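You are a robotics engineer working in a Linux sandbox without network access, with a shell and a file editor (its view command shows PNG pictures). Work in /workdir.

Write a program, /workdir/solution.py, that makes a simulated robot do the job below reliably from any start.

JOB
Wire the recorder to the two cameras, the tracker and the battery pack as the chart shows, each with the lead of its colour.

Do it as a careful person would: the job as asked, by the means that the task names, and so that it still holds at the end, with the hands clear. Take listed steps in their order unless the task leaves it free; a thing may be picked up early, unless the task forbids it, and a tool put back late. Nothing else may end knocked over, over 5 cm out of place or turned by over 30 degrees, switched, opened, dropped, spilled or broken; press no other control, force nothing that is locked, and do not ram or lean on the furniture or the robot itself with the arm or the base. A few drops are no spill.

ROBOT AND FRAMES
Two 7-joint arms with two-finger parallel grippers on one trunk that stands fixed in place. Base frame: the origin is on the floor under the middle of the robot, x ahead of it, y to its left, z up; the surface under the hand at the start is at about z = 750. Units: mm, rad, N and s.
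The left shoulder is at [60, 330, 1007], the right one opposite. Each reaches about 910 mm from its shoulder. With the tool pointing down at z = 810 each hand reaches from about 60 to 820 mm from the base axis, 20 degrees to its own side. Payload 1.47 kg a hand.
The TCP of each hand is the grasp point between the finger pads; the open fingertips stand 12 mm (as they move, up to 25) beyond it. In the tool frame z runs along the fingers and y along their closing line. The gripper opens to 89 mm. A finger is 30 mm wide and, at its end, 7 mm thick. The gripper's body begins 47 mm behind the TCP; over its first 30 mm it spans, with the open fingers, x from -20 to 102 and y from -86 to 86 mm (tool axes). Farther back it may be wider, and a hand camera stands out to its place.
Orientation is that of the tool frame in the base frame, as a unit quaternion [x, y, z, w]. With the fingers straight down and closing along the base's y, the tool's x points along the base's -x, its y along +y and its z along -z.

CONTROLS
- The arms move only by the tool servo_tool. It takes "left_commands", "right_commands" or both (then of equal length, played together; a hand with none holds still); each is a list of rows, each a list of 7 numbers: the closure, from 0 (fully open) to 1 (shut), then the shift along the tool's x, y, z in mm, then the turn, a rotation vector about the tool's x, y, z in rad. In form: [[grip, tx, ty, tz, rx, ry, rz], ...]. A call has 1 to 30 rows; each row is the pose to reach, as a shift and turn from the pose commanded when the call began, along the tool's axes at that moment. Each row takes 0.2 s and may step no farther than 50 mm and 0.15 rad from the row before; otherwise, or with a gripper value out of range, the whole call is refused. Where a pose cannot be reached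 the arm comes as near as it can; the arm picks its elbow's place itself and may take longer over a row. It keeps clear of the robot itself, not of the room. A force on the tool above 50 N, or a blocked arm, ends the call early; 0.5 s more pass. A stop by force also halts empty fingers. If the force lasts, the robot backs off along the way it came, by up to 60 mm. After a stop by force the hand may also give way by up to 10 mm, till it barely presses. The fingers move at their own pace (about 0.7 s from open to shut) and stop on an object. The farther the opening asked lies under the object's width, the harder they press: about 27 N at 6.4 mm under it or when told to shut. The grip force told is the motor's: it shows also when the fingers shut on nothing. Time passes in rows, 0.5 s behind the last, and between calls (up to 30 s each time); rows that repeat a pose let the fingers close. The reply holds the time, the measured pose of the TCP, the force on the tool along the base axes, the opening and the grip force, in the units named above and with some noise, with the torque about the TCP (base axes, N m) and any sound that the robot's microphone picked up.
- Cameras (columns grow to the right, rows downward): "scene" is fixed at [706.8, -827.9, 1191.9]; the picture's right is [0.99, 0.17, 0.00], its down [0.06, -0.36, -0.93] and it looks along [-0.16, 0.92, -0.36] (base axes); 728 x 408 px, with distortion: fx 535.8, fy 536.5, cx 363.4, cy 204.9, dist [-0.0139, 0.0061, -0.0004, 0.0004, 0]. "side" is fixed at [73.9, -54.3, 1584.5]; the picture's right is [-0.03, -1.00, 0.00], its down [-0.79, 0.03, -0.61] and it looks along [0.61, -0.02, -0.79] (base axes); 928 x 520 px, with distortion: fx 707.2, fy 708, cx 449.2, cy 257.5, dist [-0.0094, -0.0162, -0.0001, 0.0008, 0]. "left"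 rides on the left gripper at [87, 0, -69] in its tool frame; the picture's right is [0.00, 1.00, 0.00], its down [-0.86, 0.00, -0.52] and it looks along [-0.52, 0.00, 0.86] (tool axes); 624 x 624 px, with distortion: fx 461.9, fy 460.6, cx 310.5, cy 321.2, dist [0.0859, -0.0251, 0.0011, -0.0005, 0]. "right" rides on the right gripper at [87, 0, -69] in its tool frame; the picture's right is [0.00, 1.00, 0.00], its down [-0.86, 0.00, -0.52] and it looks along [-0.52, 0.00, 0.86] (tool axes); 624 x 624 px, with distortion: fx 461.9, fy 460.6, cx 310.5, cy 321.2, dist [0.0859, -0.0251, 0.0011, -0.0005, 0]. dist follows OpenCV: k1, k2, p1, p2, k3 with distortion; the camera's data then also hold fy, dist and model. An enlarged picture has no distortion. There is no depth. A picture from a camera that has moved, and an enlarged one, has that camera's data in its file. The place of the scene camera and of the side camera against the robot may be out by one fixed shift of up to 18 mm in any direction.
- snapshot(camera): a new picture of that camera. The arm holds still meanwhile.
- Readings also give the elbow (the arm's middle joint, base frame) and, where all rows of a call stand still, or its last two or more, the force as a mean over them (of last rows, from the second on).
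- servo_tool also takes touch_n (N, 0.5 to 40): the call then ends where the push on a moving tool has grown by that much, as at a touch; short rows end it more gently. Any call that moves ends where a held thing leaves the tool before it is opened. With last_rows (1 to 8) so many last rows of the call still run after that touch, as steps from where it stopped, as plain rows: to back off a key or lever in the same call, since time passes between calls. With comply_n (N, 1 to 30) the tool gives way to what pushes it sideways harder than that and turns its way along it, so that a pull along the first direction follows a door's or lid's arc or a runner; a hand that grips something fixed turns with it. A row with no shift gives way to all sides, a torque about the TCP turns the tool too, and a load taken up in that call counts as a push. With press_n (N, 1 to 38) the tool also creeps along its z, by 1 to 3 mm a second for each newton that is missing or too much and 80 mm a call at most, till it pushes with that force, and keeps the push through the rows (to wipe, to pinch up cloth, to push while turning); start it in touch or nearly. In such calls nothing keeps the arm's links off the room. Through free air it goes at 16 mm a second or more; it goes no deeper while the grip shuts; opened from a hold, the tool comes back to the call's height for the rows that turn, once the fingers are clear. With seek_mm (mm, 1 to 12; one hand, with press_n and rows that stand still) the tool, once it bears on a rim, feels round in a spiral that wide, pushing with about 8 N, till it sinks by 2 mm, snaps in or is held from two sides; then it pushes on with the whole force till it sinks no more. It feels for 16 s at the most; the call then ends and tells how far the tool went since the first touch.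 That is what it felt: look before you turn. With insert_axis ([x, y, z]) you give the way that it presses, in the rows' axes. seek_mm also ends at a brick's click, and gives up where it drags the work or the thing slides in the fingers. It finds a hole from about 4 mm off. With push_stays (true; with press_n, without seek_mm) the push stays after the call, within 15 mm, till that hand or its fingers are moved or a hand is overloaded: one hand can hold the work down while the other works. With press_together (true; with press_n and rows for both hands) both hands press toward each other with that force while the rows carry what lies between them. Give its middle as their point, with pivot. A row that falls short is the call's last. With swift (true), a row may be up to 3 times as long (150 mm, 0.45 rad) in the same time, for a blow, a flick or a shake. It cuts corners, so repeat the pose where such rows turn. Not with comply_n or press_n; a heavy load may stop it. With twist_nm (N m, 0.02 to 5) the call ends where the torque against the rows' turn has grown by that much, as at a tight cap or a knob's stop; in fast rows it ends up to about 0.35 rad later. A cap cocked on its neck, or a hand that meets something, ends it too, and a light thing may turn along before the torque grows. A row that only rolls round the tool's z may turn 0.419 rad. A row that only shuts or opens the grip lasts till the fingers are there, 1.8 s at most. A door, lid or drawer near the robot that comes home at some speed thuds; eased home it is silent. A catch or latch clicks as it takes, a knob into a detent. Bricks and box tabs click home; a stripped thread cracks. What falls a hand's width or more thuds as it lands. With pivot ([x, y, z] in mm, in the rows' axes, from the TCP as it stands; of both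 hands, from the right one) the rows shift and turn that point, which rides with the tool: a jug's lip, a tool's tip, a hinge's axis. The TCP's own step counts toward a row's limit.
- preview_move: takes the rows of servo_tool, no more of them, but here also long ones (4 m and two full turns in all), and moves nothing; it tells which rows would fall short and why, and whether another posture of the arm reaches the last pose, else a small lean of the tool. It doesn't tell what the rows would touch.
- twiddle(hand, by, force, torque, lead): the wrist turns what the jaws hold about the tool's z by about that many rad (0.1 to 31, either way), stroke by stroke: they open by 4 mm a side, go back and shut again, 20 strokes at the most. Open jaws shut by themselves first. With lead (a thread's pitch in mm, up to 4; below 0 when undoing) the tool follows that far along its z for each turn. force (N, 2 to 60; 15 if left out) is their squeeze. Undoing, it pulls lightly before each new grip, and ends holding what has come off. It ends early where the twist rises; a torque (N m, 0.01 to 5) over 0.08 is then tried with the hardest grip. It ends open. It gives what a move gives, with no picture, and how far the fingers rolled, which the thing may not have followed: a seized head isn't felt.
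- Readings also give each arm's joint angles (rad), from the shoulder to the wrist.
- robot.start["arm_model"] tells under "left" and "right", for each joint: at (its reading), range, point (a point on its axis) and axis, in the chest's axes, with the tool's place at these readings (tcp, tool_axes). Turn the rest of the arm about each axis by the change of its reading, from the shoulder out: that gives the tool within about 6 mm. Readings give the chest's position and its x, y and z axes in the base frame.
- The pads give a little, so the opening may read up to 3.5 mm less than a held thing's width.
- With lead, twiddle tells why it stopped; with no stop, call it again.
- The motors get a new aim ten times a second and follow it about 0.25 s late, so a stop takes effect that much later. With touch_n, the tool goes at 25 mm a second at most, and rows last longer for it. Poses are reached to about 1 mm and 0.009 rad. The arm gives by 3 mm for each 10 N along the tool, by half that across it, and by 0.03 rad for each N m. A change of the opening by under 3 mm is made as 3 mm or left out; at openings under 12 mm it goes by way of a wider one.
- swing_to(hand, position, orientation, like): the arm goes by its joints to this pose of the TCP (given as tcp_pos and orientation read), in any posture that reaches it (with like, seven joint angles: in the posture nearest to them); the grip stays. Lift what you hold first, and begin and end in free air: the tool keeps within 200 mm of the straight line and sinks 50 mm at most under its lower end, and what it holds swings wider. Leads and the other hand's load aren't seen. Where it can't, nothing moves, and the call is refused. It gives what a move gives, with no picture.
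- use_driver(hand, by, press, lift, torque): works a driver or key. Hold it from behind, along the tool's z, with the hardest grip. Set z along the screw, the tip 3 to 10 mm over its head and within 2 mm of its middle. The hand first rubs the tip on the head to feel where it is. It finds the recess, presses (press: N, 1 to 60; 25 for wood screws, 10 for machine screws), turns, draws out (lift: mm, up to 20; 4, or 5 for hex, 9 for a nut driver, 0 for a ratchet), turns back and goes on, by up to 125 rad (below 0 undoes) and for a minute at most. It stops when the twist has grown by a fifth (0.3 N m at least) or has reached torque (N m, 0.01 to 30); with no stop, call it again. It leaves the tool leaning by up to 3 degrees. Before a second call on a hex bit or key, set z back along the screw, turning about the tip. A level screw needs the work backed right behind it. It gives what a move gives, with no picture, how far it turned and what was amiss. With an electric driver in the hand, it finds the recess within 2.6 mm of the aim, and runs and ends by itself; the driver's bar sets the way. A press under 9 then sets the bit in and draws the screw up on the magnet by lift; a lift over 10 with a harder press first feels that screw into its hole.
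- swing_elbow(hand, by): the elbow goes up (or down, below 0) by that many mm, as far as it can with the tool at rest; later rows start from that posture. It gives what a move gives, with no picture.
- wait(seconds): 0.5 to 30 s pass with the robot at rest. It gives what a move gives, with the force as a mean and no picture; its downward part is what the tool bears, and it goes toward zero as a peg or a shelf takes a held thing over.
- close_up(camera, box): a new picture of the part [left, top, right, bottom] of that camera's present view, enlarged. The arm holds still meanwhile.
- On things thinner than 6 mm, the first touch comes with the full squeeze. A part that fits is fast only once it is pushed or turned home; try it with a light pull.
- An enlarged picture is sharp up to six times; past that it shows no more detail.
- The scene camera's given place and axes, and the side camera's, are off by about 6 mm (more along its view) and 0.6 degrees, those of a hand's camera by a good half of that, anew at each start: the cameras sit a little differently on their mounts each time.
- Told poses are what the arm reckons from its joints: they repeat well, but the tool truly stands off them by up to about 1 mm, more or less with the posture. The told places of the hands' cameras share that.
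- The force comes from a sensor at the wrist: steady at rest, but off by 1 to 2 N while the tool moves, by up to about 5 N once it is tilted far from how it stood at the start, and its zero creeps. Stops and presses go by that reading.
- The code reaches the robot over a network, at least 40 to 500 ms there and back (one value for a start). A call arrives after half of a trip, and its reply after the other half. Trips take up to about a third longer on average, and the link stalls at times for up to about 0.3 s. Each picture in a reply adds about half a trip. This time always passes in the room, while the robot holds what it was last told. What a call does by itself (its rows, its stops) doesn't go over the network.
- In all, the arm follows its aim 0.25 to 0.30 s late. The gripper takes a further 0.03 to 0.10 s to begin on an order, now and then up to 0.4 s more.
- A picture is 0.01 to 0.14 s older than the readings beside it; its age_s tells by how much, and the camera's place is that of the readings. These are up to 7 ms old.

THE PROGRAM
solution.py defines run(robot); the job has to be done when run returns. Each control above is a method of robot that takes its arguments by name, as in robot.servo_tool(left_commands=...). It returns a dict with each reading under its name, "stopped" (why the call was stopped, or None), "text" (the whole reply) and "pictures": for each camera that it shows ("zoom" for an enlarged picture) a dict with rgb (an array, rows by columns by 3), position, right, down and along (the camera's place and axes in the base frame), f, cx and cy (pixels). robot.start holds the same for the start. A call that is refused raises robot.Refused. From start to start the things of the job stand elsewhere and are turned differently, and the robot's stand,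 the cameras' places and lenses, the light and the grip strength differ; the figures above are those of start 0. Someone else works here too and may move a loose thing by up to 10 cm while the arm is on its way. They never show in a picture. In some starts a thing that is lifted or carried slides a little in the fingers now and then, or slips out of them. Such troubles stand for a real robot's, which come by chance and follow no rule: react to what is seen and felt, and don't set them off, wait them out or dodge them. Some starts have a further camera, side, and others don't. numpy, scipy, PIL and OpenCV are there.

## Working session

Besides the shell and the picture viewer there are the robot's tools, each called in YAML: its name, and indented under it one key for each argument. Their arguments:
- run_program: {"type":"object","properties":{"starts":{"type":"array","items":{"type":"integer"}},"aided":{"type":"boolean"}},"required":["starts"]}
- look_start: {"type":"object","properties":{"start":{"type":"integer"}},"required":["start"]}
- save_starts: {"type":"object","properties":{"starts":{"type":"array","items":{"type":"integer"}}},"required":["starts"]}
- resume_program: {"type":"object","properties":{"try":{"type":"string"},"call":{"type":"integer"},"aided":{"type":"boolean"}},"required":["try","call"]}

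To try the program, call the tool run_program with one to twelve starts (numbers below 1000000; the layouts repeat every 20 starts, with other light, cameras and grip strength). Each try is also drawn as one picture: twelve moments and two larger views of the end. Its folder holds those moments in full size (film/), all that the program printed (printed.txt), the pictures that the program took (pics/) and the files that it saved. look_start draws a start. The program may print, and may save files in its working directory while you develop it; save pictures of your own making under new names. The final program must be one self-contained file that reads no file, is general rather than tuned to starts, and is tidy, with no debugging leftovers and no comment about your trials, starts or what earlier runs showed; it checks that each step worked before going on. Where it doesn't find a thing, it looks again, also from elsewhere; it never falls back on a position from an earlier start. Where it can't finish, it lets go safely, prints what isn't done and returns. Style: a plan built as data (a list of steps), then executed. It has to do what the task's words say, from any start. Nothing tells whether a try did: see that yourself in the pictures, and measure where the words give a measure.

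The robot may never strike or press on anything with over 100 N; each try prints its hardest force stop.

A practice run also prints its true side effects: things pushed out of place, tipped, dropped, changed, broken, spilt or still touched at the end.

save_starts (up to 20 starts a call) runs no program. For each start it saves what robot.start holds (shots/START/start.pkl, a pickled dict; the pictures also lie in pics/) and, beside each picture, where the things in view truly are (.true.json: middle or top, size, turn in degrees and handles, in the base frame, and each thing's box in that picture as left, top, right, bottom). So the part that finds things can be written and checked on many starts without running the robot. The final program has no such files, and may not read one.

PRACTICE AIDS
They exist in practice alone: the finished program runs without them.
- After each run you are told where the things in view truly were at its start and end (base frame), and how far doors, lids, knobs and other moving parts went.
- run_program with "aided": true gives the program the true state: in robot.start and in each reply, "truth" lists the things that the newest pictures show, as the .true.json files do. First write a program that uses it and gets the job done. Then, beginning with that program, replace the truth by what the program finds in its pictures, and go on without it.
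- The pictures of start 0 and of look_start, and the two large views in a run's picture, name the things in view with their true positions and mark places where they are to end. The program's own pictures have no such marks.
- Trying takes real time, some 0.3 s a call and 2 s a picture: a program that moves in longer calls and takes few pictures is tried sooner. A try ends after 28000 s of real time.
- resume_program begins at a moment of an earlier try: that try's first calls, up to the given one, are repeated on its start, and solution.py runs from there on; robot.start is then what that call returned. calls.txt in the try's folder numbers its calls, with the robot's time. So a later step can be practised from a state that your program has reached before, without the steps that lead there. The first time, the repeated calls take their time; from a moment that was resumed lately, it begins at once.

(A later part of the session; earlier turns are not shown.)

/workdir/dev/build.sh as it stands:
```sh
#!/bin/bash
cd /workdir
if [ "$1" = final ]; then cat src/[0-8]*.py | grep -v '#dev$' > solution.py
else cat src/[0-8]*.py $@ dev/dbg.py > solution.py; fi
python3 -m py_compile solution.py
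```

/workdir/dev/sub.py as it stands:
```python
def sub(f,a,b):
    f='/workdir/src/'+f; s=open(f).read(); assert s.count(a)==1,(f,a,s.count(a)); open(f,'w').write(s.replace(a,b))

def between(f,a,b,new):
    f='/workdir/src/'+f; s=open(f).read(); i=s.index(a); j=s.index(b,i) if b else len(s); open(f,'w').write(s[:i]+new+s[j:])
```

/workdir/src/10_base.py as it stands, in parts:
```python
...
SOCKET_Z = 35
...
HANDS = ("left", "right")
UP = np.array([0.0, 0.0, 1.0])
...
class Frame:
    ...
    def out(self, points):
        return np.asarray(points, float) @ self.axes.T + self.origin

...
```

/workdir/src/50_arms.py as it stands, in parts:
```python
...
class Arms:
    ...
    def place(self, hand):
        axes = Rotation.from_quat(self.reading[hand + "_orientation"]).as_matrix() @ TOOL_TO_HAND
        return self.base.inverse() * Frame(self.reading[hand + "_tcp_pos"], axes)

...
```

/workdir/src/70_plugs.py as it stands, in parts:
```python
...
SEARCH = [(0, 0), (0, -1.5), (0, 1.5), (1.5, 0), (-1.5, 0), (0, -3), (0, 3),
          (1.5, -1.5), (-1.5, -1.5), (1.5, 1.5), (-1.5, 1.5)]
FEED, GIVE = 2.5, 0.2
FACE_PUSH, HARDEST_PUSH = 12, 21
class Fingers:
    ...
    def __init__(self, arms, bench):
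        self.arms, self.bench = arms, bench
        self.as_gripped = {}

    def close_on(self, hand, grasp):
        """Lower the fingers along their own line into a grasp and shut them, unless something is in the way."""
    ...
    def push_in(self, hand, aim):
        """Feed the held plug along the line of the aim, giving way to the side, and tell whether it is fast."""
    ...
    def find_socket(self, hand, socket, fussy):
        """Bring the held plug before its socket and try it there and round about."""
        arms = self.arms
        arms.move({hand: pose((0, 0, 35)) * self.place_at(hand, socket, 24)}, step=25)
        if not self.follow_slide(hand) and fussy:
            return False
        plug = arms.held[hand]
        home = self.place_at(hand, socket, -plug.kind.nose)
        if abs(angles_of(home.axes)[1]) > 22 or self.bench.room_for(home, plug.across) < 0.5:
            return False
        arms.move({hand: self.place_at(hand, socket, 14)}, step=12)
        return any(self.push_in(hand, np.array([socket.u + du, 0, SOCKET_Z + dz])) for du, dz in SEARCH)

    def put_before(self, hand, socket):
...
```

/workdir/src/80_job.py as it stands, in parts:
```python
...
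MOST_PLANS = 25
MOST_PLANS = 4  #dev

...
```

```bash
cd /workdir; awk '/STEP plug it into the recorder CAM A/,/STEP check/' runs/019_start5/log.txt | grep -E '^(PUSH|END|SLIDE|     T|GRIP|STEP)' | sed -E 's/  */ /g' | cut -c1-150 | awk '/^PUSH/{ if ($0 ~ /-[0-9]+\.[0-9]* [^ ]* ?\]$/ || 1) {print}; next} {print}' | head -150
```

```text
STEP plug it into the recorder CAM A socket
 T r [204.3 -49.1 71.0] 90 t90; r [445.4 -56.9 99.0] 89 t92
SLIDE left [-0.49 0. 0.03] -0.4238459025420575 0.20191684121040596
PUSH [204.75 -11.32 34.48] [-0.43 0.28 -0.3 ]
PUSH [205.24 -8.92 34.58] [-0.64 0.63 -0.2 ]
PUSH [204.32 -6.66 35.38] [-0.64 0.35 -0.7 ]
PUSH [205.1 -2.98 35.18] [-0.57 0.42 -0.1 ]
PUSH [204.67 -0.71 34.98] [-0.5 0.21 -0.2 ]
PUSH [205.44 1.06 35.08] [-0.35 0.35 -0.3 ]
PUSH [205.4 2.45 35.96] [-0.63 -1.63 2.3 ]
PUSH [205.36 3.18 36. ] [-0.63 -3.33 2.8 ]
PUSH [204.95 3.97 36.03] [ 0.65 -5.02 1.5 ]
PUSH [204.84 3.95 36.12] [ 0.66 -7.42 1.2 ]
PUSH [204.86 4. 36.11] [-0.4 -9.33 1.4 ]
PUSH [204.93 4.1 36.08] [ 0.74 -12.44 1.2 ]
END False False [205.13 2.29 35.91] [-0. 0.28 2.2 ]
PUSH [205.25 -5.95 34.18] [ 0.21 -0.21 -0.1 ]
PUSH [204.89 -2.91 33.98] [ 0.28 -0.14 0. ]
PUSH [204.81 -0.57 33.28] [ 0.21 -0.21 0. ]
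PUSH [204.38 1.83 33.18] [0.21 0.07 0. ]
PUSH [204.81 1.95 33.57] [-0.77 -3.33 -0.2 ]
PUSH [204.77 1.75 33.79] [-0.06 -5.3 -0.6 ]
PUSH [204.79 1.66 33.79] [-0.83 -7.07 -0.5 ]
PUSH [204.75 1.67 33.73] [ -0.04 -10.25 -1.5 ]
PUSH [204.76 1.63 33.8 ] [ 1.38 -13.08 -1.1 ]
END False False [205.64 -2.51 34.03] [-0.07 -0.21 -0.3 ]
PUSH [205.12 -7.95 35.75] [ 0. 0. -0.1]
PUSH [204.91 -5.55 35.65] [ 0. -0.14 -0.2 ]
PUSH [204.83 -1.37 36.55] [ 0.07 -0.21 -0.5 ]
PUSH [205.11 0.04 36.25] [ 0.21 -0.21 -0.4 ]
PUSH [204.65 2.05 36.09] [-0.14 -1.7 -1.5 ]
PUSH [205.12 3.06 36.04] [-0.63 -3.33 -2.2 ]
PUSH [205.13 3.92 35.86] [-0.69 -4.81 -1. ]
PUSH [205.07 4.21 35.89] [ 0.94 -7.42 -1.9 ]
PUSH [205.08 4.17 35.85] [ 0.17 -9.33 -1.8 ]
PUSH [205.09 4.21 35.92] [ -1.31 -11.25 -0.2 ]
PUSH [205.01 4.11 35.99] [ -0.38 -14.28 -0.8 ]
PUSH [205.12 4.05 35.94] [ 1.04 -16.4 -1.5 ]
END False False [205.09 -0.17 35.65] [ 0.07 0.07 -0.2 ]
PUSH [206.67 -7.1 35.45] [-0.21 -0.64 0. ]
PUSH [206.31 -4.34 35.95] [-0.14 -0.14 0. ]
PUSH [206.73 -2.64 35.15] [-0.21 -0.35 0. ]
PUSH [206.44 0.18 34.55] [-0.28 -0.28 0. ]
PUSH [206.15 2.31 34.75] [-0.56 -1.98 0.2 ]
PUSH [206.07 2.38 34.86] [-2.46 -4.46 0.4 ]
PUSH [205.65 2.72 35.56] [-1.54 -6.37 0.2 ]
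PUSH [205.28 4.03 35.63] [-2.52 -7.5 0.2 ]
PUSH [205.1 4.33 35.68] [-0.12 -9.05 -0.4 ]
PUSH [204.93 4.5 35.92] [ -1.59 -11.95 1. ]
PUSH [204.85 4.48 35.84] [ 0.39 -14.21 -1.1 ]
PUSH [204.98 4.47 35.84] [ 1.46 -16.83 -0.5 ]
PUSH [205. 4.52 35.83] [ -0.02 -19.45 -0.2 ]
PUSH [205.08 4.41 35.91] [ 1.26 -21.85 -0.7 ]
END False False [205.08 1.8 35.83] [ 0.07 -0.64 0.4 ]
PUSH [204.57 -6.59 35.37] [ 0.14 -0.42 -0.1 ]
PUSH [203.65 -3.38 35.3 ] [ 0. -0.57 -0.2 ]
PUSH [203.22 -0.98 35.1 ] [ 0. -0.57 0. ]
PUSH [204.21 0.9 34.47] [-0.07 -0.21 -0.3 ]
PUSH [203.79 2.14 36.03] [ 0.5 -3.04 0.3 ]
PUSH [204.13 2.46 35.99] [ 0.51 -5.3 0.7 ]
PUSH [204.43 3.52 35.82] [ 2.78 -6.57 -1.4 ]
PUSH [204.62 4.09 35.82] [ 1.72 -8.06 0.1 ]
PUSH [204.75 4.23 35.83] [ 0.24 -10.39 0.5 ]
PUSH [204.76 4.29 35.93] [ 1.52 -12.37 -0.3 ]
PUSH [204.76 4.3 35.87] [ 0.18 -14.99 -0.2 ]
PUSH [204.75 4.33 35.84] [ 1.82 -17.32 -0.8 ]
PUSH [204.79 4.47 35.85] [ 1.11 -19.16 -0.6 ]
PUSH [204.85 4.56 35.9 ] [ -1.07 -21.5 1. ]
END False False [205.25 1. 35.9 ] [ 0.07 -0.64 -0.8 ]
PUSH [205.22 -8.61 34.1 ] [-0.43 0.28 -0.3 ]
PUSH [204.97 -6.25 32.55] [-0.5 0.07 0.1 ]
PUSH [204.78 -3.66 32.7 ] [-0.28 0.28 0.1 ]
PUSH [205.25 -1.09 31.25] [0.21 0.35 0.2 ]
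PUSH [204.9 1.21 32.7 ] [-0.42 0.14 0. ]
PUSH [205.07 2.19 32.39] [-1.27 -2.41 0.2 ]
PUSH [205.15 2.12 32.22] [-0.84 -4.53 0.9 ]
PUSH [205.14 2.14 32.16] [ 1.29 -6.64 -1.1 ]
PUSH [205.08 2.12 32.15] [-0.61 -9.26 0.5 ]
PUSH [205.17 2.13 32.18] [ 0.81 -11.38 0.1 ]
PUSH [205.13 2.18 32.17] [ -0.6 -14.21 0.1 ]
END False False [205.27 0.31 31.53] [-0.5 0.35 0. ]
PUSH [204.61 -4.98 34.85] [ 0.07 0.21 -0.4 ]
PUSH [205.24 -3.07 37.15] [-0. 0.14 -0.2 ]
PUSH [204.41 -0.51 37.27] [-0.42 -0.28 -0.3 ]
PUSH [204.97 2.11 37.67] [-0.28 0.14 -0.3 ]
PUSH [204.96 2.1 37.77] [ 0.71 -2.4 -0.4 ]
PUSH [205.03 2.11 37.81] [ 0.16 -5.37 -1.7 ]
PUSH [204.94 2.16 37.89] [ 1.15 -7.77 -1.2 ]
PUSH [205.29 2.05 38.05] [ 0.31 -9.47 -0.8 ]
PUSH [205.32 2.03 38.05] [ -1.17 -12.24 -0.5 ]
END False False [205.76 1.43 38.6 ] [ 0. 0. -0.6]
PUSH [205.62 -5.15 36.4 ] [-0.35 0.21 -0.1 ]
PUSH [206.2 -1.78 33.77] [-0.35 -0.21 -0.3 ]
PUSH [206.9 0.06 34.07] [ 0.07 -0.07 -0.2 ]
PUSH [206.52 2.14 34. ] [-0.49 -0.21 0.5 ]
PUSH [206.51 2.1 33.97] [-0.13 -3.25 1.4 ]
PUSH [206.4 2.08 33.96] [-1.12 -5.09 1.5 ]
PUSH [205.35 3.49 35.36] [-2.46 -5.88 3.1 ]
PUSH [205.03 4.51 35.51] [-0.54 -7.5 1.5 ]
PUSH [205.09 4.47 35.48] [-0.68 -9.9 1.4 ]
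PUSH [205.08 4.57 35.55] [ 0.81 -12.23 0.9 ]
PUSH [205.09 4.61 35.52] [ -0.31 -14.92 1. ]
PUSH [205.16 4.56 35.39] [ 1.04 -17.39 0.5 ]
PUSH [205.17 4.61 35.38] [ 0.34 -19.23 0.5 ]
PUSH [205.17 4.64 35.45] [ 1.48 -22.62 0. ]
END False False [205.11 1.45 33.95] [ 0.07 0.07 -0.2 ]
PUSH [204.84 -6.47 33.55] [0.21 0.21 0. ]
PUSH [204.42 -4.49 33.65] [0. 0. 0.4]
PUSH [203.49 -2.02 34.25] [0. 0. 0.1]
PUSH [203.14 0.19 33.17] [ 0. -0.14 0.4 ]
PUSH [203.74 2.58 33.95] [ 0.5 -0.92 0.7 ]
PUSH [203.77 2.63 34.03] [ 1.35 -3.04 1.6 ]
PUSH [203.71 2.67 33.99] [ 2.56 -6.07 1.1 ]
PUSH [203.78 2.56 33.96] [ 1.58 -7.77 1.2 ]
PUSH [204.86 4.77 35.39] [ 1.44 -9.05 0.9 ]
PUSH [204.9 4.72 35.43] [ 2.29 -11.17 0.5 ]
PUSH [204.92 4.77 35.42] [ 0.6 -13.86 0.8 ]
PUSH [204.92 4.81 35.49] [ -0.24 -15.56 0.9 ]
PUSH [204.96 4.82 35.44] [ 1.04 -17.96 0.3 ]
PUSH [204.89 4.9 35.28] [ -0.3 -20.58 0.4 ]
PUSH [204.92 5.08 35.27] [ 1.48 -22.91 -0.3 ]
END False False [204.75 5.05 35.3 ] [-0.86 3.25 2.8 ]
PUSH [205.91 -6.96 36.45] [0.35 0.64 0.2 ]
PUSH [205.64 -3.9 35.97] [0.14 0.28 0.3 ]
PUSH [206.27 -1.56 35.97] [0.35 0.64 0.3 ]
PUSH [207.25 1.55 35.97] [0.35 0.5 0.6 ]
PUSH [206.27 2.54 36.59] [-0.42 -0.85 0.7 ]
PUSH [205.67 3.28 35.84] [ 0.22 -3.18 -1. ]
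PUSH [205.61 3.63 35.85] [-2.04 -5.31 -0.6 ]
PUSH [205.35 4.53 35.63] [-2.17 -6.87 0.9 ]
PUSH [205.15 4.95 35.65] [ 1.37 -8.55 -1.9 ]
PUSH [205.14 5.06 35.72] [ 0.24 -10.54 -0.3 ]
PUSH [205.12 5.12 35.64] [ 1.24 -13.79 -0.9 ]
PUSH [205.1 5.14 35.68] [ 0.47 -15.7 -0.9 ]
PUSH [205.17 5.19 35.58] [ -0.52 -17.54 -0.7 ]
PUSH [205.1 6.25 35.68] [ -0.79 -19.66 0.5 ]
PUSH [205.21 6.9 35.63] [ 1.9 -22.2 -1.8]
END False False [205.29 7.11 35.93] [-0.08 2.76 2.5 ]
PUSH [204.63 -6.11 36.25] [-0.21 -0.35 -0.4 ]
PUSH [203.28 -3.22 36.35] [-0.35 0.07 -0.5 ]
PUSH [203.65 -1.22 36.07] [ 0.07 -0.07 -0.6 ]
PUSH [203.48 1.94 37.65] [-0.21 0.07 -0.7 ]
PUSH [203.23 2.44 36.25] [ 0.86 -2.68 -0.3 ]
PUSH [203.24 2.43 36.16] [ 0.58 -5.23 -0.5 ]
PUSH [203.24 2.43 36.16] [-1.25 -6.93 1.3 ]
PUSH [203.3 2.4 36.15] [ 0.31 -10.18 -0.9 ]
PUSH [203.31 2.44 36.12] [ -1.17 -11.81 0.7 ]
PUSH [203.28 2.38 36.17] [ 0.75 -13.86 -1.3 ]
END False False [203.16 -2.17 34.83] [ 0.28 -0.56 -0.7 ]
 T r [206.4 -49.9 6.0] 103 t89; r [445.4 -56.9 99.0] 90 t92
```

```bash
cd /workdir; for r in runs/01[4-9]_*; do echo "== $r $(grep -E '^CAL' $r/log.txt | cut -c1-36)"; grep -E '^(SLIDE|END True True)' $r/log.txt | sed -E 's/  */ /g' | awk '/^SLIDE/{h=$2} /^END/{gsub(/[][]/," "); printf "%s(%.1f %.1f %.1f) ", substr(h,1,1), $4-5*int($4/5+0.5), $5, $6} END{print ""}'; echo "  fails: $(grep -cE '^END (False|True False)' $r/log.txt)"; done
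```

```text
== runs/014_start8 

  fails: 
== runs/015_start8 

  fails: 
== runs/016_start8 

  fails: 
== runs/017_start12 CAL [399.19  24.22 750.89] -45.11379
l(-0.2 14.0 35.8) r(0.2 14.3 36.0) l(-0.2 7.3 35.7) r(-0.1 10.9 36.0) l(-0.1 8.6 35.3) r(-0.0 6.6 36.1) 
  fails: 2
== runs/017_start9 CAL [399.03  22.05 749.62] -44.54275
l(-0.6 7.2 36.3) r(-1.1 6.8 36.0) l(-0.2 8.1 36.1) r(-0.6 10.9 36.4) l(-0.3 13.9 37.0) r(-1.1 16.4 35.6) 
  fails: 4
== runs/018_start12 

  fails: 0
== runs/018_start14 

  fails: 0
== runs/018_start17 

  fails: 0
== runs/018_start5 

  fails: 0
== runs/019_start12 CAL [399.2   24.21 750.49] -45.14227
l(0.1 13.1 36.1) r(-0.2 14.4 36.0) l(-0.1 6.8 35.3) r(-0.2 10.2 35.8) l(-0.3 9.0 36.4) r(-0.1 8.2 36.1) l(-0.4 11.1 35.4) r(-0.1 12.8 35.5) 
  fails: 2
== runs/019_start14 CAL [398.99  22.73 749.81] -44.68738
l(-0.6 13.7 35.8) r(-0.8 16.1 35.7) l(-0.5 9.0 34.8) r(-0.8 10.8 36.2) l(-0.7 6.5 35.8) r(-0.7 11.9 36.1) l(-1.0 8.1 35.9) r(-0.5 7.3 36.1) 
  fails: 2
== runs/019_start17 CAL [399.89  25.52 751.36] -45.42750
l(-0.1 11.2 35.2) r(0.7 11.6 36.1) l(0.2 12.5 35.7) r(0.6 12.9 35.8) l(-0.4 6.5 35.8) r(0.6 9.2 36.3) l(-0.2 9.2 36.3) r(1.2 7.5 36.8) 
  fails: 8
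== runs/019_start5 CAL [399.48  24.54 751.01] -45.16153
l(-0.1 12.9 35.6) r(-0.0 12.8 35.9) l(-0.1 11.2 35.8) r(-0.4 11.8 35.8) l(-0.3 6.9 35.7) r(-0.1 10.8 35.8) l(0.0 10.3 36.0) r(-0.4 7.8 35.7) 
  fails: 17grep: runs/014_start8/log.txt: No such file or directory
grep: runs/014_start8/log.txt: No such file or directory
grep: runs/014_start8/log.txt: No such file or directory
grep: runs/015_start8/log.txt: No such file or directory
grep: runs/015_start8/log.txt: No such file or directory
grep: runs/015_start8/log.txt: No such file or directory
grep: runs/016_start8/log.txt: No such file or directory
grep: runs/016_start8/log.txt: No such file or directory
grep: runs/016_start8/log.txt: No such file or directory
```

View /workdir/runs/019_start5/film.png

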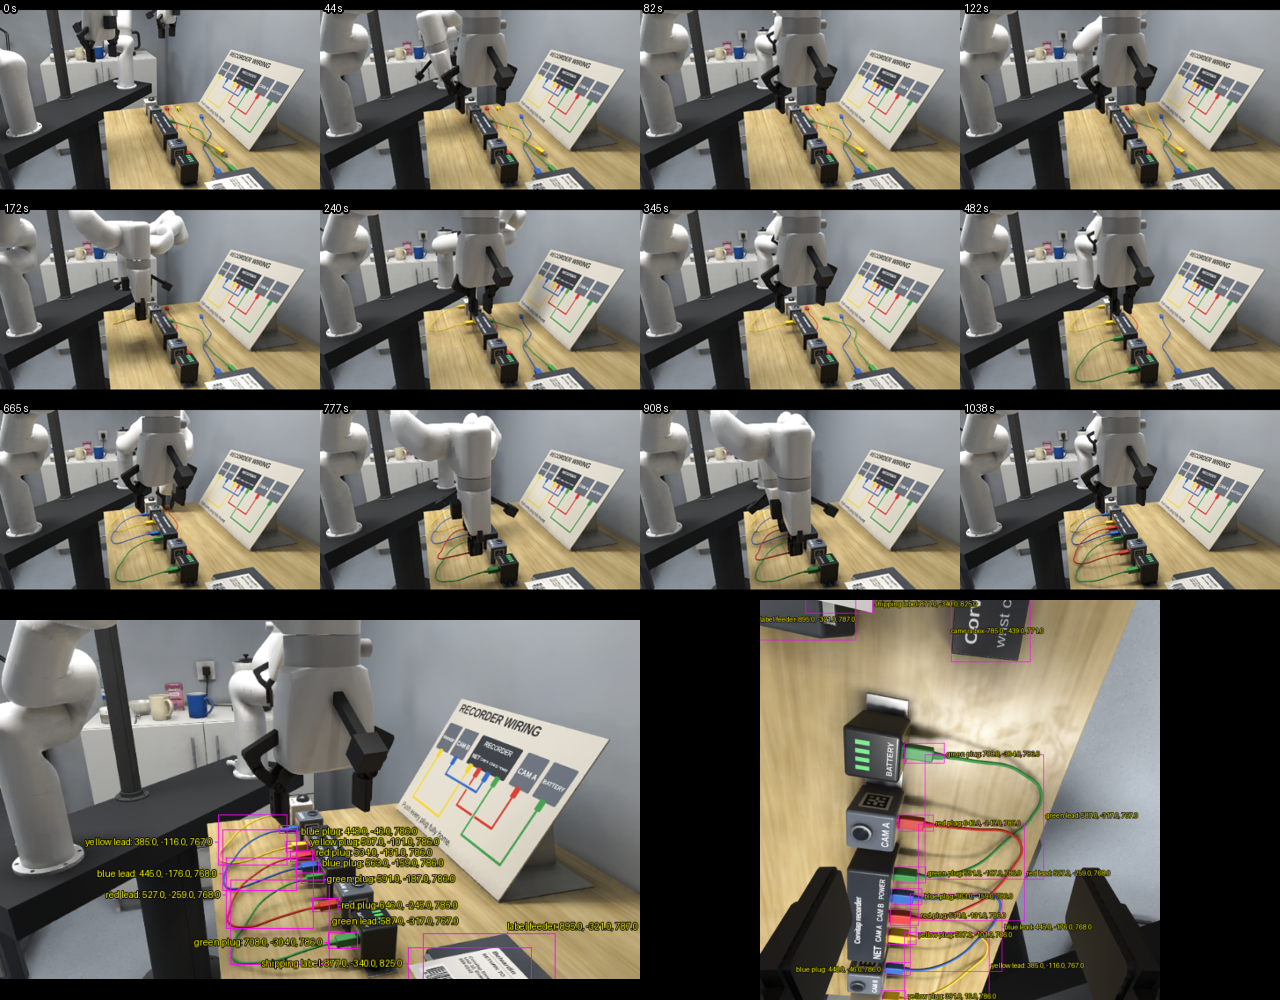

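```bash
cd /workdir; python3 - <<'EOF'
exec(open('/workdir/dev/sub.py').read())
f='src/70_plugs.py'
sub(f,'''        self.as_gripped = {}
''','''        self.as_gripped = {}
        self.offsets = {hand: [SAG * UP] for hand in HANDS}
''')
sub(f,'FEED, GIVE = 2.5, 0.2','FEED, GIVE, SAG = 2.5, 0.2, 0.8')
sub(f,'''        """Bring the held plug before its socket and try it there and round about."""''',
'''        """Bring the held plug before its socket; try it at the offset that this hand's plugs went in at, and around."""''')
sub(f,'''        return any(self.push_in(hand, np.array([socket.u + du, 0, SOCKET_Z + dz])) for du, dz in SEARCH)
''','''        middle = np.array([socket.u, 0, SOCKET_Z])
        aim = middle + np.mean(self.offsets[hand], axis=0)
        if not any(self.push_in(hand, aim + [du, 0, dz]) for du, dz in SEARCH):
            return False
        self.offsets[hand].append(arms.place(hand).out(plug.tip) - middle)
        return True
''')
EOF
sed -i 's/^MOST_PLANS = 4  #dev/MOST_PLANS = 8  #dev/' src/80_job.py
dev/build.sh; python3 dev/lint.py
```

```text
undefined set()
unused ['last'] ['_']
unknown members set()
long [1453, 1456, 1471, 1472, 1473, 1478]
Traceback (most recent call last):
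  File "<stdin>", line 3, in <module>
  File "<string>", line 2, in sub
FileNotFoundError: [Errno 2] No such file or directory: '/workdir/src/src/70_plugs.py'
```

run_program:
  starts: [20,21,22,23,24,26,27,29]
  aided: true

```text
start 20: the program ran to its end; ended at 687 s after 476 calls; force stops 0; side effects: none; picture: runs/020_start20/film.png
truly, at the start (base frame, mm): yellow lead middle [623.0, 4.0, 753.0]; yellow plug middle [783.0, -101.0, 757.0], turned -126.0 degrees; yellow plug middle [462.0, 110.0, 757.0], turned 57.0 degrees; red lead middle [638.0, -93.0, 752.0]; red plug middle [488.0, 25.0, 755.0], turned 52.0 degrees; red plug middle [787.0, -209.0, 755.0], turned -128.0 degrees; blue lead middle [725.0, 32.0, 752.0]; blue plug middle [857.0, -106.0, 755.0], turned -136.0 degrees; blue plug middle [594.0, 168.0, 755.0], turned 44.0 degrees; green lead middle [695.0, -26.0, 752.0]; green plug middle [563.0, 111.0, 756.0], turned 44.0 degrees; green plug middle [829.0, -161.0, 756.0], turned -132.0 degrees
truly, at the end (base frame, mm): yellow lead middle [384.0, -115.0, 767.0]; yellow plug middle [507.0, -101.0, 786.0], turned -46.0 degrees; yellow plug middle [391.0, 16.0, 786.0], turned -45.0 degrees; red lead middle [527.0, -259.0, 768.0]; red plug middle [534.0, -131.0, 785.0], turned -45.0 degrees; red plug middle [646.0, -245.0, 786.0], turned -45.0 degrees; blue lead middle [443.0, -174.0, 768.0]; blue plug middle [562.0, -159.0, 786.0], turned -45.0 degrees; blue plug middle [448.0, -47.0, 786.0], turned -45.0 degrees; green lead middle [587.0, -317.0, 767.0]; green plug middle [591.0, -187.0, 786.0], turned -45.0 degrees; green plug middle [707.0, -304.0, 786.0], turned -45.0 degrees; shipping label middle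 [877.0, -340.0, 825.0], turned -45.0 degrees; camera box middle [785.0, -439.0, 771.0], turned -41.0 degrees; label feeder middle [895.0, -321.0, 787.0], turned -45.0 degrees; return carton left bottom flap middle [905.0, -594.0, 759.0], turned to 0.0 degrees (shut 90.0, open 0.0)
truly, parts that move: return carton left bottom flap turns from 90 (shut) to 0 (open) degrees: 0 at the start, 0 to 0 on the way, 0 at the end; return carton left wall turns from 90 (shut) to 0 (open) degrees: 2 at the start, 2 to 2 on the way, 2 at the end
All four leads are plugged in.
real 733 calls 476

start 21: the program ran to its end; ended at 1071 s after 836 calls; force stops 0; side effects: none; picture: runs/020_start21/film.png
truly, at the start (base frame, mm): yellow lead middle [680.0, 30.0, 753.0]; yellow plug middle [821.0, -100.0, 757.0], turned -137.0 degrees; yellow plug middle [537.0, 158.0, 757.0], turned 46.0 degrees; red lead middle [618.0, -48.0, 752.0]; red plug middle [484.0, 87.0, 755.0], turned 45.0 degrees; red plug middle [751.0, -183.0, 755.0], turned -135.0 degrees; blue lead middle [743.0, 16.0, 752.0]; blue plug middle [878.0, -119.0, 755.0], turned -135.0 degrees; blue plug middle [609.0, 150.0, 755.0], turned 45.0 degrees; green lead middle [740.0, -53.0, 753.0]; green plug middle [591.0, 61.0, 756.0], turned 54.0 degrees; green plug middle [884.0, -176.0, 756.0], turned -128.0 degrees
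truly, at the end (base frame, mm): yellow lead middle [385.0, -116.0, 767.0]; yellow plug middle [507.0, -101.0, 786.0], turned -45.0 degrees; yellow plug middle [391.0, 16.0, 786.0], turned -45.0 degrees; red lead middle [528.0, -259.0, 767.0]; red plug middle [534.0, -131.0, 786.0], turned -45.0 degrees; red plug middle [647.0, -245.0, 786.0], turned -45.0 degrees; blue lead middle [445.0, -172.0, 765.0]; blue plug middle [562.0, -159.0, 787.0], turned -45.0 degrees; blue plug middle [448.0, -46.0, 786.0], turned -45.0 degrees; green lead middle [586.0, -317.0, 768.0]; green plug middle [591.0, -187.0, 786.0], turned -45.0 degrees; green plug middle [708.0, -304.0, 786.0], turned -45.0 degrees; shipping label middle [877.0, -340.0, 825.0], turned -45.0 degrees; camera box middle [785.0, -439.0, 771.0], turned -41.0 degrees; label feeder middle [895.0, -321.0, 787.0], turned -45.0 degrees; return carton left bottom flap middle [905.0, -594.0, 759.0], turned to 0.0 degrees (shut 90.0, open 0.0)
truly, parts that move: return carton left bottom flap turns from 90 (shut) to 0 (open) degrees: 0 at the start, 0 to 0 on the way, 0 at the end; return carton left wall turns from 90 (shut) to 0 (open) degrees: 2 at the start, 2 to 2 on the way, 2 at the end
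All four leads are plugged in.
real 1191 calls 836

start 22: the program ran to its end; ended at 992 s after 668 calls; force stops 1, the hardest at 50 N; side effects: none; picture: runs/020_start22/film.png
truly, at the start (base frame, mm): yellow lead middle [732.0, 20.0, 753.0]; yellow plug middle [884.0, -90.0, 757.0], turned -116.0 degrees; yellow plug middle [601.0, 158.0, 757.0], turned 42.0 degrees; red lead middle [678.0, -114.0, 752.0]; red plug middle [557.0, 31.0, 755.0], turned 40.0 degrees; red plug middle [803.0, -253.0, 755.0], turned -135.0 degrees; blue lead middle [763.0, -44.0, 754.0]; blue plug middle [887.0, -185.0, 755.0], turned -131.0 degrees; blue plug middle [660.0, 113.0, 755.0], turned 31.0 degrees; green lead middle [655.0, -36.0, 752.0]; green plug middle [525.0, 99.0, 756.0], turned 48.0 degrees; green plug middle [763.0, -190.0, 756.0], turned -151.0 degrees
truly, at the end (base frame, mm): yellow lead middle [384.0, -116.0, 767.0]; yellow plug middle [507.0, -101.0, 786.0], turned -45.0 degrees; yellow plug middle [391.0, 16.0, 786.0], turned -45.0 degrees; red lead middle [528.0, -260.0, 767.0]; red plug middle [534.0, -131.0, 785.0], turned -45.0 degrees; red plug middle [647.0, -245.0, 786.0], turned -45.0 degrees; blue lead middle [445.0, -176.0, 768.0]; blue plug middle [563.0, -159.0, 786.0], turned -45.0 degrees; blue plug middle [449.0, -47.0, 786.0], turned -43.0 degrees; green lead middle [586.0, -318.0, 768.0]; green plug middle [591.0, -187.0, 786.0], turned -45.0 degrees; green plug middle [708.0, -304.0, 786.0], turned -45.0 degrees; shipping label middle [877.0, -340.0, 825.0], turned -45.0 degrees; camera box middle [785.0, -439.0, 771.0], turned -41.0 degrees; label feeder middle [895.0, -321.0, 787.0], turned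 -45.0 degrees; return carton left bottom flap middle [905.0, -594.0, 759.0], turned to 0.0 degrees (shut 90.0, open 0.0)
truly, parts that move: return carton left bottom flap turns from 90 (shut) to 0 (open) degrees: 0 at the start, 0 to 0 on the way, 0 at the end; return carton left wall turns from 90 (shut) to 0 (open) degrees: 2 at the start, 2 to 2 on the way, 2 at the end
All four leads are plugged in.
real 1009 calls 668

start 23: the program ran to its end; ended at 1006 s after 688 calls; force stops 0; side effects: none; picture: runs/020_start23/film.png
truly, at the start (base frame, mm): yellow lead middle [652.0, 42.0, 753.0]; yellow plug middle [794.0, -88.0, 757.0], turned -132.0 degrees; yellow plug middle [509.0, 171.0, 757.0], turned 48.0 degrees; red lead middle [605.0, -61.0, 752.0]; red plug middle [489.0, 90.0, 755.0], turned 38.0 degrees; blue lead middle [722.0, 32.0, 752.0]; blue plug middle [859.0, -100.0, 755.0], turned -134.0 degrees; blue plug middle [587.0, 164.0, 755.0], turned 46.0 degrees; green lead middle [715.0, -56.0, 752.0]; green plug middle [582.0, 82.0, 756.0], turned 44.0 degrees; green plug middle [850.0, -190.0, 756.0], turned -136.0 degrees
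truly, at the end (base frame, mm): yellow lead middle [386.0, -116.0, 767.0]; yellow plug middle [507.0, -101.0, 786.0], turned -45.0 degrees; yellow plug middle [391.0, 16.0, 786.0], turned -45.0 degrees; red lead middle [528.0, -259.0, 767.0]; red plug middle [534.0, -131.0, 786.0], turned -45.0 degrees; red plug middle [646.0, -245.0, 786.0], turned -45.0 degrees; blue lead middle [442.0, -174.0, 769.0]; blue plug middle [562.0, -159.0, 786.0], turned -45.0 degrees; blue plug middle [448.0, -47.0, 786.0], turned -45.0 degrees; green lead middle [586.0, -317.0, 769.0]; green plug middle [591.0, -187.0, 786.0], turned -45.0 degrees; green plug middle [707.0, -304.0, 787.0], turned -45.0 degrees; shipping label middle [877.0, -340.0, 825.0], turned -45.0 degrees; camera box middle [785.0, -439.0, 771.0], turned -41.0 degrees; label feeder middle [895.0, -321.0, 787.0], turned -45.0 degrees; return carton left bottom flap middle [905.0, -594.0, 759.0], turned to 0.0 degrees (shut 90.0, open 0.0)
truly, parts that move: return carton left bottom flap turns from 90 (shut) to 0 (open) degrees: 0 at the start, 0 to 0 on the way, 0 at the end; return carton left wall turns from 90 (shut) to 0 (open) degrees: 2 at the start, 2 to 2 on the way, 2 at the end
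All four leads are plugged in.
real 1068 calls 688

start 24: the program ran to its end; ended at 875 s after 662 calls; force stops 0; side effects: none; picture: runs/020_start24/film.png
truly, at the start (base frame, mm): yellow lead middle [625.0, 16.0, 753.0]; yellow plug middle [782.0, -87.0, 757.0], turned -117.0 degrees; yellow plug middle [482.0, 142.0, 757.0], turned 49.0 degrees; red lead middle [634.0, -108.0, 752.0]; red plug middle [504.0, 31.0, 755.0], turned 43.0 degrees; red plug middle [763.0, -246.0, 755.0], turned -137.0 degrees; blue lead middle [744.0, 7.0, 752.0]; blue plug middle [879.0, -127.0, 755.0], turned -135.0 degrees; blue plug middle [609.0, 140.0, 755.0], turned 45.0 degrees; green lead middle [709.0, -48.0, 752.0]; green plug middle [578.0, 91.0, 756.0], turned 40.0 degrees; green plug middle [846.0, -182.0, 756.0], turned -134.0 degrees; wiring chart middle [830.0, 137.0, 883.0], turned -40.0 degrees
truly, at the end (base frame, mm): yellow lead middle [385.0, -116.0, 767.0]; yellow plug middle [507.0, -101.0, 786.0], turned -45.0 degrees; yellow plug middle [391.0, 16.0, 786.0], turned -44.0 degrees; red lead middle [528.0, -259.0, 766.0]; red plug middle [534.0, -131.0, 786.0], turned -45.0 degrees; red plug middle [646.0, -245.0, 786.0], turned -45.0 degrees; blue lead middle [444.0, -176.0, 769.0]; blue plug middle [562.0, -159.0, 786.0], turned -45.0 degrees; blue plug middle [449.0, -47.0, 786.0], turned -43.0 degrees; green lead middle [586.0, -318.0, 768.0]; green plug middle [591.0, -187.0, 786.0], turned -45.0 degrees; green plug middle [708.0, -304.0, 786.0], turned -45.0 degrees; shipping label middle [877.0, -340.0, 825.0], turned -45.0 degrees; camera box middle [785.0, -439.0, 771.0], turned -41.0 degrees; label feeder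 middle [895.0, -321.0, 787.0], turned -45.0 degrees; return carton left bottom flap middle [905.0, -594.0, 759.0], turned to 0.0 degrees (shut 90.0, open 0.0)
truly, parts that move: return carton left bottom flap turns from 90 (shut) to 0 (open) degrees: 0 at the start, 0 to 0 on the way, 0 at the end; return carton left wall turns from 90 (shut) to 0 (open) degrees: 2 at the start, 2 to 2 on the way, 2 at the end
Planning anew: the sockets are not where the rail seemed to be.
Planning anew: the sockets are not where the rail seemed to be.
Planning anew: the sockets are not where the rail seemed to be.
All four leads are plugged in.
real 968 calls 660

start 26: the program ran to its end; ended at 784 s after 636 calls; force stops 0; side effects: none; picture: runs/020_start26/film.png
truly, at the start (base frame, mm): yellow lead middle [630.0, 18.0, 753.0]; yellow plug middle [786.0, -87.0, 757.0], turned -138.0 degrees; yellow plug middle [497.0, 152.0, 757.0], turned 29.0 degrees; red lead middle [599.0, -35.0, 752.0]; red plug middle [465.0, 100.0, 755.0], turned 45.0 degrees; red plug middle [732.0, -170.0, 755.0], turned -135.0 degrees; blue lead middle [747.0, -11.0, 752.0]; blue plug middle [874.0, -153.0, 755.0], turned -139.0 degrees; blue plug middle [637.0, 143.0, 755.0], turned 26.0 degrees; green lead middle [644.0, 45.0, 753.0]; green plug middle [544.0, 204.0, 756.0], turned 29.0 degrees; green plug middle [749.0, -111.0, 756.0], turned -137.0 degrees; wiring chart middle [835.0, 110.0, 883.0], turned -45.0 degrees
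truly, at the end (base frame, mm): yellow lead middle [385.0, -116.0, 766.0]; yellow plug middle [507.0, -101.0, 785.0], turned -45.0 degrees; yellow plug middle [391.0, 16.0, 786.0], turned -45.0 degrees; red lead middle [528.0, -259.0, 766.0]; red plug middle [534.0, -131.0, 786.0], turned -45.0 degrees; red plug middle [646.0, -245.0, 785.0], turned -45.0 degrees; blue lead middle [443.0, -175.0, 768.0]; blue plug middle [562.0, -159.0, 785.0], turned -45.0 degrees; blue plug middle [449.0, -47.0, 786.0], turned -45.0 degrees; green lead middle [587.0, -318.0, 766.0]; green plug middle [591.0, -187.0, 786.0], turned -45.0 degrees; green plug middle [707.0, -304.0, 785.0], turned -45.0 degrees; shipping label middle [877.0, -340.0, 825.0], turned -45.0 degrees; camera box middle [785.0, -439.0, 771.0], turned -41.0 degrees; label feeder middle [895.0, -321.0, 787.0], turned -45.0 degrees; return carton left bottom flap middle [905.0, -594.0, 759.0], turned to 0.0 degrees (shut 90.0, open 0.0)
truly, parts that move: return carton left bottom flap turns from 90 (shut) to 0 (open) degrees: 0 at the start, 0 to 0 on the way, 0 at the end; return carton left wall turns from 90 (shut) to 0 (open) degrees: 2 at the start, 2 to 2 on the way, 2 at the end
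All four leads are plugged in.
real 871 calls 636

start 27: the program ran to its end; ended at 907 s after 478 calls; force stops 0; side effects: none; picture: runs/020_start27/film.png
truly, at the start (base frame, mm): yellow lead middle [706.0, 14.0, 753.0]; yellow plug middle [851.0, -112.0, 757.0], turned -131.0 degrees; yellow plug middle [561.0, 140.0, 757.0], turned 49.0 degrees; red lead middle [588.0, -32.0, 753.0]; red plug middle [471.0, 117.0, 755.0], turned 39.0 degrees; red plug middle [708.0, -177.0, 755.0], turned -140.0 degrees; blue lead middle [745.0, 29.0, 752.0]; blue plug middle [886.0, -98.0, 755.0], turned -132.0 degrees; blue plug middle [604.0, 156.0, 755.0], turned 48.0 degrees; green lead middle [647.0, -96.0, 753.0]; green plug middle [500.0, 20.0, 756.0], turned 56.0 degrees; green plug middle [791.0, -219.0, 756.0], turned -130.0 degrees; wiring chart middle [789.0, 178.0, 883.0], turned -49.0 degrees
truly, at the end (base frame, mm): yellow lead middle [385.0, -116.0, 766.0]; yellow plug middle [507.0, -101.0, 786.0], turned -45.0 degrees; yellow plug middle [390.0, 16.0, 785.0], turned -45.0 degrees; red lead middle [532.0, -261.0, 766.0]; red plug middle [534.0, -131.0, 785.0], turned -45.0 degrees; red plug middle [646.0, -245.0, 785.0], turned -45.0 degrees; blue lead middle [444.0, -174.0, 767.0]; blue plug middle [562.0, -159.0, 786.0], turned -45.0 degrees; blue plug middle [448.0, -47.0, 786.0], turned -45.0 degrees; green lead middle [586.0, -317.0, 768.0]; green plug middle [591.0, -187.0, 786.0], turned -45.0 degrees; green plug middle [707.0, -304.0, 786.0], turned -46.0 degrees; shipping label middle [877.0, -340.0, 825.0], turned -45.0 degrees; camera box middle [785.0, -439.0, 771.0], turned -41.0 degrees; label feeder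 middle [895.0, -321.0, 787.0], turned -45.0 degrees
truly, parts that move: return carton left top flap turns from 90 (shut) to 0 (open) degrees: 0 at the start, 0 to 0 on the way, 0 at the end; return carton left wall turns from 90 (shut) to 0 (open) degrees: 2 at the start, 2 to 2 on the way, 2 at the end
All four leads are plugged in.
real 896 calls 478

start 29: the program ran to its end; ended at 1183 s after 632 calls; force stops 0; side effects: none; picture: runs/020_start29/film.png
truly, at the start (base frame, mm): yellow lead middle [639.0, 25.0, 753.0]; yellow plug middle [787.0, -89.0, 757.0], turned -122.0 degrees; yellow plug middle [497.0, 150.0, 757.0], turned 53.0 degrees; red lead middle [613.0, -93.0, 752.0]; red plug middle [473.0, 36.0, 755.0], turned 47.0 degrees; red plug middle [753.0, -221.0, 755.0], turned -133.0 degrees; blue lead middle [749.0, 4.0, 752.0]; blue plug middle [889.0, -126.0, 755.0], turned -133.0 degrees; blue plug middle [610.0, 132.0, 755.0], turned 47.0 degrees; green lead middle [722.0, -67.0, 753.0]; green plug middle [586.0, 61.0, 757.0], turned 46.0 degrees; green plug middle [852.0, -203.0, 756.0], turned -136.0 degrees; wiring chart middle [779.0, 178.0, 883.0], turned -42.0 degrees
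truly, at the end (base frame, mm): yellow lead middle [392.0, -114.0, 761.0]; yellow plug middle [507.0, -101.0, 786.0], turned -45.0 degrees; yellow plug middle [391.0, 16.0, 786.0], turned -45.0 degrees; red lead middle [528.0, -259.0, 768.0]; red plug middle [534.0, -131.0, 786.0], turned -45.0 degrees; red plug middle [646.0, -245.0, 786.0], turned -45.0 degrees; blue lead middle [447.0, -174.0, 766.0]; blue plug middle [562.0, -159.0, 786.0], turned -45.0 degrees; blue plug middle [448.0, -47.0, 787.0], turned -44.0 degrees; green lead middle [577.0, -304.0, 773.0]; green plug middle [591.0, -187.0, 786.0], turned 135.0 degrees; green plug middle [708.0, -304.0, 786.0], turned 121.0 degrees; shipping label middle [877.0, -339.0, 825.0], turned -45.0 degrees; camera box middle [785.0, -438.0, 771.0], turned -41.0 degrees; label feeder middle [895.0, -321.0, 787.0], turned -45.0 degrees; return carton left bottom flap middle [905.0, -594.0, 759.0], turned to 0.0 degrees (shut 90.0, open 0.0)
truly, parts that move: return carton left bottom flap turns from 90 (shut) to 0 (open) degrees: 0 at the start, 0 to 0 on the way, 0 at the end; return carton left wall turns from 90 (shut) to 0 (open) degrees: 2 at the start, 2 to 2 on the way, 2 at the end
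Planning anew: the yellow plug could not be gripped.
All four leads are plugged in.
real 1218 calls 632
```

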